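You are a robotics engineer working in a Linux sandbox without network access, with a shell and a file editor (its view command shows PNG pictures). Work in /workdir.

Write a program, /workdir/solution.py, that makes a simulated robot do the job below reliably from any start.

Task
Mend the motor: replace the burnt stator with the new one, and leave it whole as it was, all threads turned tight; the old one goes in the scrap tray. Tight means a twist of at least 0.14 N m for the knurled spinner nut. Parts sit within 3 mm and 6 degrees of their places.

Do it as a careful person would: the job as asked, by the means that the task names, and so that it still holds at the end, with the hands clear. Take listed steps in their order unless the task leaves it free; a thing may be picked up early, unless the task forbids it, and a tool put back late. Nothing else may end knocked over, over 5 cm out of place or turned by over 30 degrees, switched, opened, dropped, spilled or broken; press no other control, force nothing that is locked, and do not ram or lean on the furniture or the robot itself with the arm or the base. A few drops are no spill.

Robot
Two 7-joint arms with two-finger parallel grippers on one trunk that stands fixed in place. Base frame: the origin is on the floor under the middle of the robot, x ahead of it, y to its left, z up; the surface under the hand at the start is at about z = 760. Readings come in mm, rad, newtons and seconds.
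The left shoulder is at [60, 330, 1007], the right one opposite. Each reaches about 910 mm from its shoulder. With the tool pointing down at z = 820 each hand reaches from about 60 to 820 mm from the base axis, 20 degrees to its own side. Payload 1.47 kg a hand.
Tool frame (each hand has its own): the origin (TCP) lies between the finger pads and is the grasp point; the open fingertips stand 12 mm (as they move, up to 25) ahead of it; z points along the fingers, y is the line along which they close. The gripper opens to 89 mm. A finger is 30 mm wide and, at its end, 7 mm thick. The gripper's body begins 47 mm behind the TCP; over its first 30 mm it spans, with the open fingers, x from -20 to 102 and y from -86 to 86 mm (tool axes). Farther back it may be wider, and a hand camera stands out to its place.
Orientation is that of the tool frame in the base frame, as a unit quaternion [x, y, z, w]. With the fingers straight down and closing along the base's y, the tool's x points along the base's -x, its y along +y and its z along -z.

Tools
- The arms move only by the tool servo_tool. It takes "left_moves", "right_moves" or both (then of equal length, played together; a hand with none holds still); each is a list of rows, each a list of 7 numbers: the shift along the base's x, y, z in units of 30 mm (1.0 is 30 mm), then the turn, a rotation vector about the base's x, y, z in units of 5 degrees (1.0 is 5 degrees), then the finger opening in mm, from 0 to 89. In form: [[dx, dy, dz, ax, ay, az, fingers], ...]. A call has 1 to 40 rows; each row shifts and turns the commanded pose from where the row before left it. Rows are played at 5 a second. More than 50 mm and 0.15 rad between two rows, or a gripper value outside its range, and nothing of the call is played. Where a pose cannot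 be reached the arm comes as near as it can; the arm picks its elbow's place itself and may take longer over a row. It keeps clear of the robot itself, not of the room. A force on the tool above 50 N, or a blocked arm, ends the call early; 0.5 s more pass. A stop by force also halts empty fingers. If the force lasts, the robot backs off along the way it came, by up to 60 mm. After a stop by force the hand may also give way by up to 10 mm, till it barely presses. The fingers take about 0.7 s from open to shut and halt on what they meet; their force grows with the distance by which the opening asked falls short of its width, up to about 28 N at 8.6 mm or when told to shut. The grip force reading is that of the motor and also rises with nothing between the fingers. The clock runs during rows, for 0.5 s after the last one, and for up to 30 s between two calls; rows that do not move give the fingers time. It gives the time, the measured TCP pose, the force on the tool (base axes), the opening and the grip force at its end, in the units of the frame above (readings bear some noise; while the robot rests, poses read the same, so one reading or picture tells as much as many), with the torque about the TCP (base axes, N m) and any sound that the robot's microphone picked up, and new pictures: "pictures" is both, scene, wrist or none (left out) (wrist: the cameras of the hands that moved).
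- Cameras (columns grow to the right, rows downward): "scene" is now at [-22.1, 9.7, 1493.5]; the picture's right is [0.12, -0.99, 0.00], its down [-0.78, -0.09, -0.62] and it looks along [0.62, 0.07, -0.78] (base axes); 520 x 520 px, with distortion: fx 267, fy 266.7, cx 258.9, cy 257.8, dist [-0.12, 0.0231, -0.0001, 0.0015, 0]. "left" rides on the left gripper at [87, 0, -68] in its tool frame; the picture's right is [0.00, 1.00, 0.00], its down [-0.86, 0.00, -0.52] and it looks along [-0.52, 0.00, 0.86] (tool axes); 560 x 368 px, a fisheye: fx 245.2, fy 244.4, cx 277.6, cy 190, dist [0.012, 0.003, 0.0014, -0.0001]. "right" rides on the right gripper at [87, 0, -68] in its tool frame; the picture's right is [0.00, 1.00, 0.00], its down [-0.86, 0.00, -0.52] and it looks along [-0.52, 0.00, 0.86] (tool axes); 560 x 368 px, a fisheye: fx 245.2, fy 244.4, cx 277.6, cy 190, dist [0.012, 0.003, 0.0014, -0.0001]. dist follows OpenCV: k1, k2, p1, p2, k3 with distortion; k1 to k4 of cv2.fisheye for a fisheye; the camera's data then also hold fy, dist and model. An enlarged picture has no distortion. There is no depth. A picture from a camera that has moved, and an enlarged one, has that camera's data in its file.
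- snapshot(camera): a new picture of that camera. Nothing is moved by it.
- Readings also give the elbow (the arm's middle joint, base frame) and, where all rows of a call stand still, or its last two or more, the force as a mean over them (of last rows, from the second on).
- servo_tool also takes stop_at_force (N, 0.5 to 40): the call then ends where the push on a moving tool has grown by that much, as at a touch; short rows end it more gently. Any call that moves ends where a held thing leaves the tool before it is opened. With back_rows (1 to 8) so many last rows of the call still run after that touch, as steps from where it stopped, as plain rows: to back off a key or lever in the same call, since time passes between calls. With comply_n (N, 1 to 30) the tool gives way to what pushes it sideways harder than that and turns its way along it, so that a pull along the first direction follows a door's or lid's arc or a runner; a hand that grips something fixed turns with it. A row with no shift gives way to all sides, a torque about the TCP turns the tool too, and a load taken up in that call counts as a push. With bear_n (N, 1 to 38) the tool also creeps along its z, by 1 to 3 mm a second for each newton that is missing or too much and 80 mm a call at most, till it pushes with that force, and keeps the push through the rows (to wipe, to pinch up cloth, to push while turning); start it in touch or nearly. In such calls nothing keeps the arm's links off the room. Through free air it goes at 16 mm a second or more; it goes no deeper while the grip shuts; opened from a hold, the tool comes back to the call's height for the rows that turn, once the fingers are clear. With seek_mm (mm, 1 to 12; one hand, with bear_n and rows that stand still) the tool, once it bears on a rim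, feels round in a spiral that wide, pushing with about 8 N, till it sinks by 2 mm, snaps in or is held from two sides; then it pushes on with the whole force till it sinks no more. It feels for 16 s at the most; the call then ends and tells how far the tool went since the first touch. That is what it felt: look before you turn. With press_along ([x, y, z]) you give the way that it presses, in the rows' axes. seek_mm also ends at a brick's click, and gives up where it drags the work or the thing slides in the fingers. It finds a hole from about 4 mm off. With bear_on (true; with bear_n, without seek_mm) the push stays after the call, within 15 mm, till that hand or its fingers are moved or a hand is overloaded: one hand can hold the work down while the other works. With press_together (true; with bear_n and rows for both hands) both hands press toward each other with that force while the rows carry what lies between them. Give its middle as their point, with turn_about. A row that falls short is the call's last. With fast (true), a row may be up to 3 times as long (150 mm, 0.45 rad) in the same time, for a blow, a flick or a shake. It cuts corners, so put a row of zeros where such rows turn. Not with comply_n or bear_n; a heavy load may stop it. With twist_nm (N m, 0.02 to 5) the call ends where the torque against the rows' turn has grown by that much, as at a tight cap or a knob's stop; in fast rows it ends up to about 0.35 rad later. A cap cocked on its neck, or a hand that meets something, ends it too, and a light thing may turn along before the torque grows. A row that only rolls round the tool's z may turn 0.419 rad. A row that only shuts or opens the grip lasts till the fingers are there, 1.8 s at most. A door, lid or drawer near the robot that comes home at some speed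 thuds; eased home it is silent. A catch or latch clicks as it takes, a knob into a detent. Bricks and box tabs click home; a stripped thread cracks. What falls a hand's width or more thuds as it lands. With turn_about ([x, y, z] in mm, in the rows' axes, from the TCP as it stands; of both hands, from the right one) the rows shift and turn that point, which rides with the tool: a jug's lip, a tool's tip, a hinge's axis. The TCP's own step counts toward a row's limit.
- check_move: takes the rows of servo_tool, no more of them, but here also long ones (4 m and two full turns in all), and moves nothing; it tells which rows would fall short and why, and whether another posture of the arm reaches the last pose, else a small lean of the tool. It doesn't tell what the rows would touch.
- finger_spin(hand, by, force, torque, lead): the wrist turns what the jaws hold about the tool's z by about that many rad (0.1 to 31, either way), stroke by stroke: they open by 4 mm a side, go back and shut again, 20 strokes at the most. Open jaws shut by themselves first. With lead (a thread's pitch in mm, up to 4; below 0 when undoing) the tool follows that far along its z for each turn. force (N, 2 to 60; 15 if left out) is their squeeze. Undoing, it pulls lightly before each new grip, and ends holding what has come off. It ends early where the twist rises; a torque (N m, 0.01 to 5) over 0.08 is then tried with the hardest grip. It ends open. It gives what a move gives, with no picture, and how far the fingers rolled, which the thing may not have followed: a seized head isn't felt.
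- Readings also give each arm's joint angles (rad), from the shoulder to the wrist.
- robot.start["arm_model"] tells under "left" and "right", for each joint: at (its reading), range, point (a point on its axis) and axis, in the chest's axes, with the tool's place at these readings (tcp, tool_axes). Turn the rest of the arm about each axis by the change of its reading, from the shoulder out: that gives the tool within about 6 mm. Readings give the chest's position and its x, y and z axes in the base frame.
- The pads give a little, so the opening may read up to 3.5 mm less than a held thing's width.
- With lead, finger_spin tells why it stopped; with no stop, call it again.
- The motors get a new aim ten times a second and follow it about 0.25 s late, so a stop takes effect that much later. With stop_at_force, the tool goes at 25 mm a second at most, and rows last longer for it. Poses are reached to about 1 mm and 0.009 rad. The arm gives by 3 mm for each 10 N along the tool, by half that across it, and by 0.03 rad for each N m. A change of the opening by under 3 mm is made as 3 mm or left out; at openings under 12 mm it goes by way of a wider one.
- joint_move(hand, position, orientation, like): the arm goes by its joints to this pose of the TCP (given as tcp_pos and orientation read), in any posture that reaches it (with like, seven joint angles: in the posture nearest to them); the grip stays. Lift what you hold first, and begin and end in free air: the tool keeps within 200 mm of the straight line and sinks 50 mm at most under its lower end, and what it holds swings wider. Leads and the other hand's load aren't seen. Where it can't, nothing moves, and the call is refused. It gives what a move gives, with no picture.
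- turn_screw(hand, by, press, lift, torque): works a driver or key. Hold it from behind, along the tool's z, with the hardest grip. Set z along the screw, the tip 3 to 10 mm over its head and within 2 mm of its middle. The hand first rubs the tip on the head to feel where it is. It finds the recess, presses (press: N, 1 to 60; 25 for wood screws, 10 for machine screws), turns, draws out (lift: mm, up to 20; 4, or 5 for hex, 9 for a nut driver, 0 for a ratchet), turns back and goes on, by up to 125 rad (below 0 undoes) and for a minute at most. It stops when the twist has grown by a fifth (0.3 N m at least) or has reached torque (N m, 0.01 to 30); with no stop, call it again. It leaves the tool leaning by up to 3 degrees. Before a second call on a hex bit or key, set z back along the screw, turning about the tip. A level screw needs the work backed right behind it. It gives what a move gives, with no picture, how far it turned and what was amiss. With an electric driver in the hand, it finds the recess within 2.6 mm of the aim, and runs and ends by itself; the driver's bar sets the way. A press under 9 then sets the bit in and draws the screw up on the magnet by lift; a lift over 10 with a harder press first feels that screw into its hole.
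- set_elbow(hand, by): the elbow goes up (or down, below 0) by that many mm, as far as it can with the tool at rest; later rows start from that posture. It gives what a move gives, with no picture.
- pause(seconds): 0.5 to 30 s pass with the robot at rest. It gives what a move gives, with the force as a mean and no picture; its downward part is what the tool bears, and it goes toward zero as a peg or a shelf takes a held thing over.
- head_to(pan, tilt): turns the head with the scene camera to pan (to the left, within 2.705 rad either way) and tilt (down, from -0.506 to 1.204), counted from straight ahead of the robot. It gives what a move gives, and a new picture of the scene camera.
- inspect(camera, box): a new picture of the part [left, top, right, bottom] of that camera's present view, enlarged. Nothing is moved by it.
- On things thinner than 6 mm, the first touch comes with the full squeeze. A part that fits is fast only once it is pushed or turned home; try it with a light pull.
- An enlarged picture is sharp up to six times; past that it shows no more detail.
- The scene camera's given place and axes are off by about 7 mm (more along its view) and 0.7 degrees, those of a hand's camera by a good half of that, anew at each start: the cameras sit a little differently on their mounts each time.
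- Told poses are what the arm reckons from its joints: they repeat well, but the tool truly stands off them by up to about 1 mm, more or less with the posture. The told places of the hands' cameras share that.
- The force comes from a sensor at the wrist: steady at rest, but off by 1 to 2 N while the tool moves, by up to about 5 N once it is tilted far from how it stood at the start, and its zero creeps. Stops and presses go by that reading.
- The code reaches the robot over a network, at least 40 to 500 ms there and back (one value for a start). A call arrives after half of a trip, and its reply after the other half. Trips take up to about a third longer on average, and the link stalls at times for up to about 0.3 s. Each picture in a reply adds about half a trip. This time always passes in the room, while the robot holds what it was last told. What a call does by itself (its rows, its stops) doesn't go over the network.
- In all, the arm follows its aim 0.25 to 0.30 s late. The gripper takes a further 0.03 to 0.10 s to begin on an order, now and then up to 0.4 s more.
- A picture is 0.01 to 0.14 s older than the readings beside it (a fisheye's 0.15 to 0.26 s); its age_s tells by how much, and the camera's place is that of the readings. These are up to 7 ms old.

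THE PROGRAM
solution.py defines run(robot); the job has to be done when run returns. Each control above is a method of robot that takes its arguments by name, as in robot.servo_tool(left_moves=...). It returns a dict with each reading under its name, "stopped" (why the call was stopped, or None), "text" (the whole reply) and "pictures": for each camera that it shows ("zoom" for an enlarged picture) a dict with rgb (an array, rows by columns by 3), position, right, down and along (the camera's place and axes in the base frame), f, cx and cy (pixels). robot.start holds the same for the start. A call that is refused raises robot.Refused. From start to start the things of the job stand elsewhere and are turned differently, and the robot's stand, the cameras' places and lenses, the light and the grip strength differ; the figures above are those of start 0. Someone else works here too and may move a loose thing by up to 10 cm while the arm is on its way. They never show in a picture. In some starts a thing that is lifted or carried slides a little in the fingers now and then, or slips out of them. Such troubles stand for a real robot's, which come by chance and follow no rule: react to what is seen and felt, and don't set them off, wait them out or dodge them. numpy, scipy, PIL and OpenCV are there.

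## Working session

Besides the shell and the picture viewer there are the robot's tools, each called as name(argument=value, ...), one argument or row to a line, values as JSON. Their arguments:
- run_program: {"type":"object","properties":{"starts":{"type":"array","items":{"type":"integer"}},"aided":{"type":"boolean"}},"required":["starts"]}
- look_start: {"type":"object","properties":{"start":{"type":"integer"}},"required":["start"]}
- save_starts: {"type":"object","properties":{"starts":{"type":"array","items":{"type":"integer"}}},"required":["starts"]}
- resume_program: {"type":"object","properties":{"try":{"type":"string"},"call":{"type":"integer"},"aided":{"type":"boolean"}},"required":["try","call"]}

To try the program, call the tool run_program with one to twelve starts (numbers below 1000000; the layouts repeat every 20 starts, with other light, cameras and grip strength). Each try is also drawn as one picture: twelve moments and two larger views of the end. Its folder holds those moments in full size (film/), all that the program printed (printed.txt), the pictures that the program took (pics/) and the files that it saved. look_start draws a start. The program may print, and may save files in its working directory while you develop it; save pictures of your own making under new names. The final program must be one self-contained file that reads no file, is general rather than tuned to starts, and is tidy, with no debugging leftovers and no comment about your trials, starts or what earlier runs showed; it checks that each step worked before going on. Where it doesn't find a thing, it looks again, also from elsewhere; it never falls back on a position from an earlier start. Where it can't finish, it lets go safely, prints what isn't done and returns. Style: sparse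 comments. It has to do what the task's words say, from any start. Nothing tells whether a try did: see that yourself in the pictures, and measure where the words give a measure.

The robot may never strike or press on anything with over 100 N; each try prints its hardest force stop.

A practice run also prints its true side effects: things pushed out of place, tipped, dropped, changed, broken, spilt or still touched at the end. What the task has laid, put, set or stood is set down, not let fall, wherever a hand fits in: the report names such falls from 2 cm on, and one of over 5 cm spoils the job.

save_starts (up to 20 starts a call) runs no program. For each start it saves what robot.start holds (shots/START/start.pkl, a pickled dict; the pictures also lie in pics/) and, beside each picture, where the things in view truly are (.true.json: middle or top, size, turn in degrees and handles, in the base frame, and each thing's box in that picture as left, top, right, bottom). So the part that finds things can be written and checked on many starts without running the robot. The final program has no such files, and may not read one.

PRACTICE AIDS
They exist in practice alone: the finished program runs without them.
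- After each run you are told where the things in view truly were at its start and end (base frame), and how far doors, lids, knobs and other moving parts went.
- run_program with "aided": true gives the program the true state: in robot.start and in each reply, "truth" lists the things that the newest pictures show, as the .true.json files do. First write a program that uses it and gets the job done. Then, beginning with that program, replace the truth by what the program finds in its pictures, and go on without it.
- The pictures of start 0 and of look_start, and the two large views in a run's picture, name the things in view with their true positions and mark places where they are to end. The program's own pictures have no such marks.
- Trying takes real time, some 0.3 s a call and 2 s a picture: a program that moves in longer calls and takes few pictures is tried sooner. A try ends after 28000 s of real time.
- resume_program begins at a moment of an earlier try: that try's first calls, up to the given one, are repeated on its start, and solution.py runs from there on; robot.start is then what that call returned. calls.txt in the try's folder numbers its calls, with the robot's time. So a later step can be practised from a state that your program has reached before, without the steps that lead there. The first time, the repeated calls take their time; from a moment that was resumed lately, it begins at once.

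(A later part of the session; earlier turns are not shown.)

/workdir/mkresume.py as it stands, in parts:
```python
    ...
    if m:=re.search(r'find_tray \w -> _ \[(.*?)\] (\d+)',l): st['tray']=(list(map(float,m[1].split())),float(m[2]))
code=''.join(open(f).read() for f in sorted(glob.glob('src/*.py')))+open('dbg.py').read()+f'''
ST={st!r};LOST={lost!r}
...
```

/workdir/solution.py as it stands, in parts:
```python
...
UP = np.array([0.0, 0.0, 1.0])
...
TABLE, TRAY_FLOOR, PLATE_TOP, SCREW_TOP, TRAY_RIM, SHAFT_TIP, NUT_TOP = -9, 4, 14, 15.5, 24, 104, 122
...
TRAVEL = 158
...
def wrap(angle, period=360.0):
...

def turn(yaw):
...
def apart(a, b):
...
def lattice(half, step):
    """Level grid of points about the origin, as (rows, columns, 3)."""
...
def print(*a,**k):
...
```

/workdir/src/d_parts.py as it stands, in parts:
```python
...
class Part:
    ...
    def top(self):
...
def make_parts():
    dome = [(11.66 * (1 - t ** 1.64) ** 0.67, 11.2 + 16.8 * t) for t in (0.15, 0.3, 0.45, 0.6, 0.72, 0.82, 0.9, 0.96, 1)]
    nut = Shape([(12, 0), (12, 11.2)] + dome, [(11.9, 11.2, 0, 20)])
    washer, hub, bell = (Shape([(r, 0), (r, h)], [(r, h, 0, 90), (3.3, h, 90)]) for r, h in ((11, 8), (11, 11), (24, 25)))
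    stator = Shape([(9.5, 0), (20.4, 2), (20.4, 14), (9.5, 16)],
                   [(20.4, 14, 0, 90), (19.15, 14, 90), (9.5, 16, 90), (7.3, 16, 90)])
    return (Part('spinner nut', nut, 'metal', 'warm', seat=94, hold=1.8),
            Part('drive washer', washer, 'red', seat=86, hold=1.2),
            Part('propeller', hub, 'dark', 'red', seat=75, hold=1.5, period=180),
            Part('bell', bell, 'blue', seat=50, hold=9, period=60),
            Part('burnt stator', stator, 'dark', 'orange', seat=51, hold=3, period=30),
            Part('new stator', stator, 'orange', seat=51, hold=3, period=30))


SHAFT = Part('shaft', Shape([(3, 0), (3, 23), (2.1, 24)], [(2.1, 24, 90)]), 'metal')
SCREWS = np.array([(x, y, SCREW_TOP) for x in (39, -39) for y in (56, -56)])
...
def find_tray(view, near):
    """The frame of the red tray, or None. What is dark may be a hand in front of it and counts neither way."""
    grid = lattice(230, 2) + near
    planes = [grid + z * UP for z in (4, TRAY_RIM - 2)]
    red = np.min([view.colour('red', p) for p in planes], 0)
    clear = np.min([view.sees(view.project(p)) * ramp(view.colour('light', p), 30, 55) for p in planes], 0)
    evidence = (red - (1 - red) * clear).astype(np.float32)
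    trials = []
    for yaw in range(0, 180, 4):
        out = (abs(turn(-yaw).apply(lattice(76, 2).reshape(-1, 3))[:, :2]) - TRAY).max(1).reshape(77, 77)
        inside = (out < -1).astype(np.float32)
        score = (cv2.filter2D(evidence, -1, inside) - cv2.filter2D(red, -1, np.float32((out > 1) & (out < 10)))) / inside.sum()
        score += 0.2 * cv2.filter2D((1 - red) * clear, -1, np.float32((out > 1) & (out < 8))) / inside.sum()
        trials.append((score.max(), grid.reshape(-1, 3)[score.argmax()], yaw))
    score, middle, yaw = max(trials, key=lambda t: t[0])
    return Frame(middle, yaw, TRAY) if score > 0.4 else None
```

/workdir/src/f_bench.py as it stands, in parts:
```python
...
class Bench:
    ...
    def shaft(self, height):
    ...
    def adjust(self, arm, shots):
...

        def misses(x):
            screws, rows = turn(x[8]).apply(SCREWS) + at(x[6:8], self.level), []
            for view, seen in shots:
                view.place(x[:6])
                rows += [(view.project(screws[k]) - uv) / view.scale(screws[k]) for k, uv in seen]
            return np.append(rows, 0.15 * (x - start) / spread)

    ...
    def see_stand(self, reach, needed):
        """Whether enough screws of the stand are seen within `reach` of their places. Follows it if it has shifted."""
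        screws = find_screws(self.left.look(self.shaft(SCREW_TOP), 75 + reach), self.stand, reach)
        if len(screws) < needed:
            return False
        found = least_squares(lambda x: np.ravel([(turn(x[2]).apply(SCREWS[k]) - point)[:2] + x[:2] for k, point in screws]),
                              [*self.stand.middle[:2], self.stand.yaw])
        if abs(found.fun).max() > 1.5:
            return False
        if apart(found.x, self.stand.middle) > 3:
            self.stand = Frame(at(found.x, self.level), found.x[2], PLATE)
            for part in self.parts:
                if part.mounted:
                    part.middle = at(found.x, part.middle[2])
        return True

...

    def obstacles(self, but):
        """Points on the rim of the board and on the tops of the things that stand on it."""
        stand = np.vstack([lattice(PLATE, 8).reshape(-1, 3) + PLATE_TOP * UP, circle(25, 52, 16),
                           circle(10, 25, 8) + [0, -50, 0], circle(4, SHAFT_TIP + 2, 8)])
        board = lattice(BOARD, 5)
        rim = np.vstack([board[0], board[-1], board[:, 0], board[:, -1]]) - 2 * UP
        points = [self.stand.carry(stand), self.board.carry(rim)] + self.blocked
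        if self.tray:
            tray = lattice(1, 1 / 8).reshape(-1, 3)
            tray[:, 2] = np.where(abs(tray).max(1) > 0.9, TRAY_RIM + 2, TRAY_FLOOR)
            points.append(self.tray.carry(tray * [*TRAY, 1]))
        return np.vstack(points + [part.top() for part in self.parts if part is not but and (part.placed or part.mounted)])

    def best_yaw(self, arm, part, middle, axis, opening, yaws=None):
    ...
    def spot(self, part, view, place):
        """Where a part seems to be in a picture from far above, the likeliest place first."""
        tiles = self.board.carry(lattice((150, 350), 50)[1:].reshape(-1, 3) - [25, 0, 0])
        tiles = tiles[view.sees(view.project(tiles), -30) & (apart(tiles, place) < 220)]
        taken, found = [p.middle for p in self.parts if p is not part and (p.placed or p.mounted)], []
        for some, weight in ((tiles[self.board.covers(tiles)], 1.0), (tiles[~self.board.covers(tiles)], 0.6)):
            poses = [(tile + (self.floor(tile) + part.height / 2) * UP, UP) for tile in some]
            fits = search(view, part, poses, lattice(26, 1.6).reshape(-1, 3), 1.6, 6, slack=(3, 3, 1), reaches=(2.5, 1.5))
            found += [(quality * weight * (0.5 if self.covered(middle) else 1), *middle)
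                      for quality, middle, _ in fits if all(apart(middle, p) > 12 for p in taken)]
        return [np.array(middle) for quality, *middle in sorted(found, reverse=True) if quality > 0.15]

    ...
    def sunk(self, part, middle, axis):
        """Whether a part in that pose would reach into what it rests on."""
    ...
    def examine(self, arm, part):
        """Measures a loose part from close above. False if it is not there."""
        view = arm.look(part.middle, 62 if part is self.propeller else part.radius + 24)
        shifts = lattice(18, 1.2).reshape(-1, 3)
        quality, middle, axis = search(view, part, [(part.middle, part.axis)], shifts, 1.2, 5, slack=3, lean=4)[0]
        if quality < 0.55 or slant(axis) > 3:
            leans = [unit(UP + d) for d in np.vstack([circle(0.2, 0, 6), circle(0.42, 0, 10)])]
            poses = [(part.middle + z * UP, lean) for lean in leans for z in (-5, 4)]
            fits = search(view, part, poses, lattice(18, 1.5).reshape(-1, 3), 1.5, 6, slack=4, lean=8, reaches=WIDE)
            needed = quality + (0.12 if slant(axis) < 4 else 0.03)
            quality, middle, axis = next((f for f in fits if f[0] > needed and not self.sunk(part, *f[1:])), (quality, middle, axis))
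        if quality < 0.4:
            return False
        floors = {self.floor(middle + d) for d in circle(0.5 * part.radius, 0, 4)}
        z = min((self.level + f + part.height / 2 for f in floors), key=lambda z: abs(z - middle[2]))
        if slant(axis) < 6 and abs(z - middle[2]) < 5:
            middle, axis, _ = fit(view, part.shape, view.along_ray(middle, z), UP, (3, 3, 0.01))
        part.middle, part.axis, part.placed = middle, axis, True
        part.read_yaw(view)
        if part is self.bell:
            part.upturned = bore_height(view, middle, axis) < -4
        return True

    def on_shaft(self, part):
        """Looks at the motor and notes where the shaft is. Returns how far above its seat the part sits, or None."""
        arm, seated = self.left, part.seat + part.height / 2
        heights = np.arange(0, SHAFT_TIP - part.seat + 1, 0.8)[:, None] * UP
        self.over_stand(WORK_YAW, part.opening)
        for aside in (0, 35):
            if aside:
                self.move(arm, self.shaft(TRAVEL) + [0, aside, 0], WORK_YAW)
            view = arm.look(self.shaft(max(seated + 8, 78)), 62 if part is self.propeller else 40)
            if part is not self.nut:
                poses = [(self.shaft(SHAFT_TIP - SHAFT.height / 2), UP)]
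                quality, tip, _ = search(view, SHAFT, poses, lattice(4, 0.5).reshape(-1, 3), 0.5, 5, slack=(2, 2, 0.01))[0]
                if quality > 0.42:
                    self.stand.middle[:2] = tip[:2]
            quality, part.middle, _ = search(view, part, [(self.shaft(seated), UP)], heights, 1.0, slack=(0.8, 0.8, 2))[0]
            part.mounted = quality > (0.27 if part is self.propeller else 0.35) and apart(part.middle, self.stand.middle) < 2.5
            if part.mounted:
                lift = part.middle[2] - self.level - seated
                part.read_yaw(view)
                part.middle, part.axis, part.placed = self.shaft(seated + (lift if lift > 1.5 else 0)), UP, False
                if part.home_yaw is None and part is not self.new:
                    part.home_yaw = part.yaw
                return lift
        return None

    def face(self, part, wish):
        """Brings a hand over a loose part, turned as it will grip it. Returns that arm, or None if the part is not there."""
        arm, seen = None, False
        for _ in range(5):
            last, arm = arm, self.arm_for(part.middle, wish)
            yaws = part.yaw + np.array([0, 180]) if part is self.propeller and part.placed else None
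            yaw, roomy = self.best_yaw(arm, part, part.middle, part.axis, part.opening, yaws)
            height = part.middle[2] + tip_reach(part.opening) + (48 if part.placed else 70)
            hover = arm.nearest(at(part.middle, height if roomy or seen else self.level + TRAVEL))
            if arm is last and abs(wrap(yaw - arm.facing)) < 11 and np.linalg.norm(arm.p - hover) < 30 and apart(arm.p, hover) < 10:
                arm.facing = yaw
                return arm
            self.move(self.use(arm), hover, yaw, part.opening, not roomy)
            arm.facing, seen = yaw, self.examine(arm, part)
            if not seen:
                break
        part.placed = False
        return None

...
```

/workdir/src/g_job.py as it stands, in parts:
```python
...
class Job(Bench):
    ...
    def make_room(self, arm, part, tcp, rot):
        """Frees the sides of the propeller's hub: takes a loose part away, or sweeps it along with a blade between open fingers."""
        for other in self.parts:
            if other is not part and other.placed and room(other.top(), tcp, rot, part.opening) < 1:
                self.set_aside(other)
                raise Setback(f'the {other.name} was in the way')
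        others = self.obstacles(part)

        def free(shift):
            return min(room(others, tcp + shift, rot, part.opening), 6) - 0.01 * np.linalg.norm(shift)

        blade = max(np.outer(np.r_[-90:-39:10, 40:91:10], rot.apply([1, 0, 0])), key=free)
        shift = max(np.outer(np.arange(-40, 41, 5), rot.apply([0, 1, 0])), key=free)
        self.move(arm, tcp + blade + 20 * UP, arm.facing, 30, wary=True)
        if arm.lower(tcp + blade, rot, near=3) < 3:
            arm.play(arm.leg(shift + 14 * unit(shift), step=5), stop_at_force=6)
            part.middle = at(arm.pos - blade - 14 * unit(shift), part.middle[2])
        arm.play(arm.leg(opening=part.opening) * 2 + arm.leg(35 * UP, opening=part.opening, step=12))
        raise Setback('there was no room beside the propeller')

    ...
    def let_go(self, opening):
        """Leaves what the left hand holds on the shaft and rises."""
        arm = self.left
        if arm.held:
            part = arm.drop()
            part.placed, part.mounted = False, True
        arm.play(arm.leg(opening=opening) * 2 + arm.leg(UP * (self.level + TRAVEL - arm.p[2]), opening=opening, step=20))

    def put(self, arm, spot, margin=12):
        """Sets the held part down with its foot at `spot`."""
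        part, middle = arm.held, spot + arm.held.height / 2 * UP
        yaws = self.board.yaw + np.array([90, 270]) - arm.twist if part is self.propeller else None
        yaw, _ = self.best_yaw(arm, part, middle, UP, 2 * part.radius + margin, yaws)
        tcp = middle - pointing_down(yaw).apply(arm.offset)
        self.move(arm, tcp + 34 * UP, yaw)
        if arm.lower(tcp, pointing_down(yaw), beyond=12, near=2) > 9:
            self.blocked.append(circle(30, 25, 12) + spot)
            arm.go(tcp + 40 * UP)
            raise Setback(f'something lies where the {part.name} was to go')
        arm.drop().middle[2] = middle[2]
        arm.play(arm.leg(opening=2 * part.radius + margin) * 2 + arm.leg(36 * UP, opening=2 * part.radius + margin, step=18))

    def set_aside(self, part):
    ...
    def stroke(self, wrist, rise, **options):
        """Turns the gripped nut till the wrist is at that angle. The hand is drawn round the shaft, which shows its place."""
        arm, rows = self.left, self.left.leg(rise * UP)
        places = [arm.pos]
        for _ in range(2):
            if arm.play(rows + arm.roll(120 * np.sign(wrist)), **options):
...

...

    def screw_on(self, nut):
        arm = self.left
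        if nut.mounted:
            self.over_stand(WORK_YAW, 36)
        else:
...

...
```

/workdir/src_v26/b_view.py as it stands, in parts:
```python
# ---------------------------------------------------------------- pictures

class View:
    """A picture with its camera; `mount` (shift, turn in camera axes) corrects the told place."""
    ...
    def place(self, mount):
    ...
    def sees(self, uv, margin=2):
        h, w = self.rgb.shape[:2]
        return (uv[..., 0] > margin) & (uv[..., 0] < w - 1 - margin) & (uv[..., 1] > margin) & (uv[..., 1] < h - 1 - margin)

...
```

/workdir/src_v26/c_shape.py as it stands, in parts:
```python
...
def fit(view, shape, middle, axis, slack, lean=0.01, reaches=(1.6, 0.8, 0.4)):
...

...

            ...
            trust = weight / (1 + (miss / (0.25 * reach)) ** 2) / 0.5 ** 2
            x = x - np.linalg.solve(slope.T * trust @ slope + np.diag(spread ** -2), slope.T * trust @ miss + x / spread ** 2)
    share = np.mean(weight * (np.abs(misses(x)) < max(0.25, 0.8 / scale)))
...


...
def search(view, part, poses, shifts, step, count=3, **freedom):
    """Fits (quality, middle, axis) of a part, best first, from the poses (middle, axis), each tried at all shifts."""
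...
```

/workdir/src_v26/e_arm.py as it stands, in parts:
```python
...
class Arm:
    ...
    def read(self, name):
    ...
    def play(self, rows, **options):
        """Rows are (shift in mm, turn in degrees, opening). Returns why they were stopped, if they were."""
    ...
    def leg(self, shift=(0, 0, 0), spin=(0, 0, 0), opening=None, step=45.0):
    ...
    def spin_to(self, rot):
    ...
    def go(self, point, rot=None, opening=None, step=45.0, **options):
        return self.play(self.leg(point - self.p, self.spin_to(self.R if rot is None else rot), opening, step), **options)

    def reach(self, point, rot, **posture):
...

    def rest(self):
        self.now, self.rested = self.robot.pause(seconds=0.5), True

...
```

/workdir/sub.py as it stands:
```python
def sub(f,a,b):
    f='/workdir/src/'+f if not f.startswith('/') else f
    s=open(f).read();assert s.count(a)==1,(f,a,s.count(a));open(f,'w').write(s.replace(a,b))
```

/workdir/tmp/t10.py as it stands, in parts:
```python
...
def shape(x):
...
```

View /workdir/tmp/m.png

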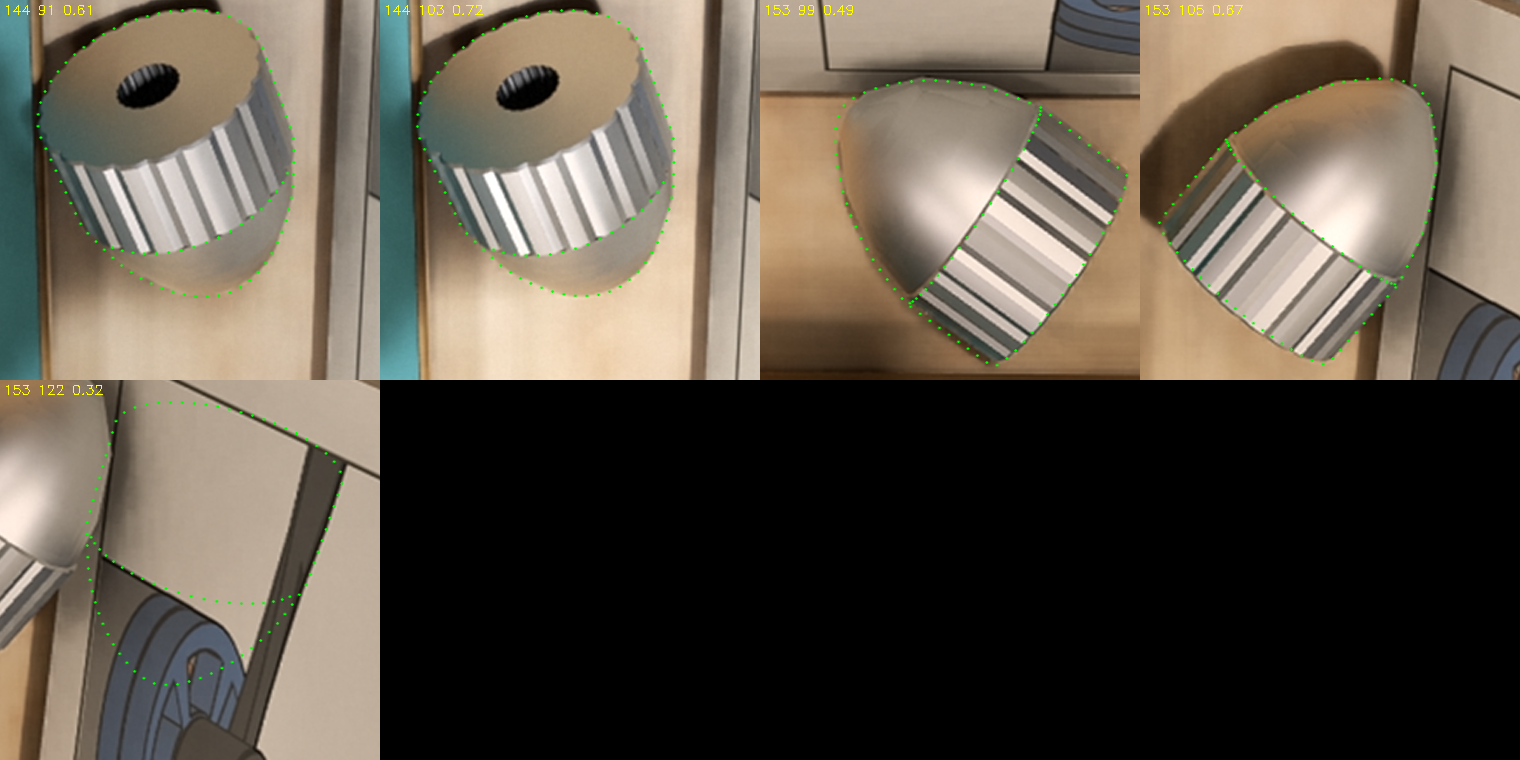

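```bash
cd /workdir && python - <<'E'
from sub import sub
sub('b_view.py','''        h, w = self.rgb.shape[:2]
        return (uv[..., 0] > margin) & (uv[..., 0] < w - 1 - margin) & (uv[..., 1] > margin) & (uv[..., 1] < h - 1 - margin)''',
'''        return ((uv > margin) & (uv < np.array(self.rgb.shape[1::-1]) - 1 - margin)).all(-1)''')
sub('c_shape.py','''            x = x - np.linalg.solve(slope.T * trust @ slope + np.diag(spread ** -2), slope.T * trust @ miss + x / spread ** 2)''',
'''            curvature = slope.T * trust @ slope + np.diag(spread ** -2)
            x = x - np.linalg.solve(curvature, slope.T * trust @ miss + x / spread ** 2)''')
sub('d_parts.py','''    dome = [(11.66 * (1 - t ** 1.64) ** 0.67, 11.2 + 16.8 * t) for t in (0.15, 0.3, 0.45, 0.6, 0.72, 0.82, 0.9, 0.96, 1)]
''','''    dome = [(11.66 * (1 - t ** 1.64) ** 0.67, 11.2 + 16.8 * t)
            for t in (0.15, 0.3, 0.45, 0.6, 0.72, 0.82, 0.9, 0.96, 1)]
''')
sub('d_parts.py','''(3.3, h, 90)]) for r, h in''','''(3.3, h, 90)])
                         for r, h in''')
sub('d_parts.py','''        inside = (out < -1).astype(np.float32)
        score = (cv2.filter2D(evidence, -1, inside) - cv2.filter2D(red, -1, np.float32((out > 1) & (out < 10)))) / inside.sum()
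        score += 0.2 * cv2.filter2D((1 - red) * clear, -1, np.float32((out > 1) & (out < 8))) / inside.sum()
''','''        inside, around, close = np.float32([out < -1, (out > 1) & (out < 10), (out > 1) & (out < 8)])
        score = (cv2.filter2D(evidence, -1, inside) - cv2.filter2D(red, -1, around)
                 + 0.2 * cv2.filter2D((1 - red) * clear, -1, close)) / inside.sum()
''')
sub('e_arm.py','''        return self.play(self.leg(point - self.p, self.spin_to(self.R if rot is None else rot), opening, step), **options)
''','''        spin = self.spin_to(self.R if rot is None else rot)
        return self.play(self.leg(point - self.p, spin, opening, step), **options)
''')
sub('e_arm.py','''    def rest(self):''','''    def open_and_rise(self, opening, rise, step):
        self.play(self.leg(opening=opening) * 2 + self.leg(rise * UP, opening=opening, step=step))

    def rest(self):''')
sub('f_bench.py','''        found = least_squares(lambda x: np.ravel([(turn(x[2]).apply(SCREWS[k]) - point)[:2] + x[:2] for k, point in screws]),
                              [*self.stand.middle[:2], self.stand.yaw])
''','''
        def misses(x):
            return np.ravel([(turn(x[2]).apply(SCREWS[k]) - point)[:2] + x[:2] for k, point in screws])

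        found = least_squares(misses, [*self.stand.middle[:2], self.stand.yaw])
''')
sub('f_bench.py','''        return np.vstack(points + [part.top() for part in self.parts if part is not but and (part.placed or part.mounted)])
''','''        return np.vstack(points + [part.top() for part in self.others(but)])
''')
sub('f_bench.py','''    def obstacles(self, but):''','''    def others(self, but):
        """The other parts whose places are known."""
        return [part for part in self.parts if part is not but and (part.placed or part.mounted)]

    def obstacles(self, but):''')
sub('f_bench.py','''        taken, found = [p.middle for p in self.parts if p is not part and (p.placed or p.mounted)], []
''','''        taken, shifts, found = [p.middle for p in self.others(part)], lattice(26, 1.6).reshape(-1, 3), []
''')
sub('f_bench.py','''poses, lattice(26, 1.6).reshape(-1, 3), 1.6, 6,''','''poses, shifts, 1.6, 6,''')
sub('f_bench.py','''            quality, middle, axis = next((f for f in fits if f[0] > needed and not self.sunk(part, *f[1:])), (quality, middle, axis))
''','''            better = [f for f in fits if f[0] > needed and not self.sunk(part, *f[1:])]
            if better:
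                quality, middle, axis = better[0]
''')
sub('f_bench.py','''                poses = [(self.shaft(SHAFT_TIP - SHAFT.height / 2), UP)]
                quality, tip, _ = search(view, SHAFT, poses, lattice(4, 0.5).reshape(-1, 3), 0.5, 5, slack=(2, 2, 0.01))[0]
''','''                poses, shifts = [(self.shaft(SHAFT_TIP - SHAFT.height / 2), UP)], lattice(4, 0.5).reshape(-1, 3)
                quality, tip, _ = search(view, SHAFT, poses, shifts, 0.5, 5, slack=(2, 2, 0.01))[0]
''')
sub('f_bench.py','''            quality, part.middle, _ = search(view, part, [(self.shaft(seated), UP)], heights, 1.0, slack=(0.8, 0.8, 2))[0]
            part.mounted = quality > (0.27 if part is self.propeller else 0.35) and apart(part.middle, self.stand.middle) < 2.5
''','''            poses, needed = [(self.shaft(seated), UP)], 0.27 if part is self.propeller else 0.35
            quality, part.middle, _ = search(view, part, poses, heights, 1.0, slack=(0.8, 0.8, 2))[0]
            part.mounted = quality > needed and apart(part.middle, self.stand.middle) < 2.5
''')
sub('f_bench.py','''Returns that arm, or None if the part is not there."""''','''Returns that arm, or None if it is gone."""''')
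sub('f_bench.py','''            if arm is last and abs(wrap(yaw - arm.facing)) < 11 and np.linalg.norm(arm.p - hover) < 30 and apart(arm.p, hover) < 10:
''','''            there = np.linalg.norm(arm.p - hover) < 30 and apart(arm.p, hover) < 10
            if arm is last and there and abs(wrap(yaw - arm.facing)) < 11:
''')
sub('g_job.py','''"""Frees the sides of the propeller's hub: takes a loose part away, or sweeps it along with a blade between open fingers."""''',
'''"""Frees the sides of the propeller's hub: takes a loose part away, or else sweeps the propeller along
        with a blade between the open fingers."""''')
sub('g_job.py','''        arm.play(arm.leg(opening=opening) * 2 + arm.leg(UP * (self.level + TRAVEL - arm.p[2]), opening=opening, step=20))
''','''        arm.open_and_rise(opening, self.level + TRAVEL - arm.p[2], 20)
''')
sub('g_job.py','''        arm.play(arm.leg(opening=2 * part.radius + margin) * 2 + arm.leg(36 * UP, opening=2 * part.radius + margin, step=18))
''','''        arm.open_and_rise(2 * part.radius + margin, 36, 18)
''')
sub('g_job.py','''        arm.play(arm.leg(opening=part.opening) * 2 + arm.leg(35 * UP, opening=part.opening, step=12))
''','''        arm.open_and_rise(part.opening, 35, 12)
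''')
sub('g_job.py','''"""Turns the gripped nut till the wrist is at that angle. The hand is drawn round the shaft, which shows its place."""''',
'''"""Turns the gripped nut till the wrist is at that angle. The hand's path round the shaft shows its place."""''')
sub('b_view.py','''# ---------------------------------------------------------------- pictures''','''

# ---------------------------------------------------------------- pictures''')
import glob
for f in glob.glob('src/*.py'):
    s=open(f).read().rstrip('\n')+'\n';open(f,'w').write(s)
E
cat src/*.py > solution.py; awk 'length>120' solution.py; python - <<'E'
import ast,re,collections
s=open('/workdir/solution.py').read();t=ast.parse(s)
names=collections.Counter(re.findall(r'\w+',s))
for n in ast.walk(t):
    if isinstance(n,(ast.FunctionDef,ast.ClassDef)) and names[n.name]<2 and not n.name.startswith('__'): print('unused',n.name)
    if isinstance(n,ast.FunctionDef):
        st={x.id for x in ast.walk(n) if isinstance(x,ast.Name) and isinstance(x.ctx,ast.Store)}|{a.arg for a in n.args.args}
        ld={x.id for x in ast.walk(n) if isinstance(x,ast.Name) and isinstance(x.ctx,ast.Load)}
        if st-ld-{'_','self'}: print(n.name,st-ld-{'_','self'})
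print([k for k,v in names.items() if v==1 and k.isupper()])
attrs=collections.Counter((x.attr,type(x.ctx).__name__) for x in ast.walk(t) if isinstance(x,ast.Attribute))
print([a for (a,c) in attrs if c=='Store' and (a,'Load') not in attrs])
print(len(s.split('\n')), re.findall(r'\n{4,}',s))
E
```

```text
screw_on {'arm'}
['INTER_LINEAR', 'MORPH_OPEN', 'MORPH_ELLIPSE', 'TCP']
[]
1363 []
```

```bash
cd /workdir && python - <<'E'
from sub import sub
sub('g_job.py','''    def screw_on(self, nut):
        arm = self.left
''','''    def screw_on(self, nut):
''')
E
cat src/*.py > solution.py && cp solution.py fallback_v27.py && python -c "import solution" && grep -c truth solution.py
```

```text
0
```

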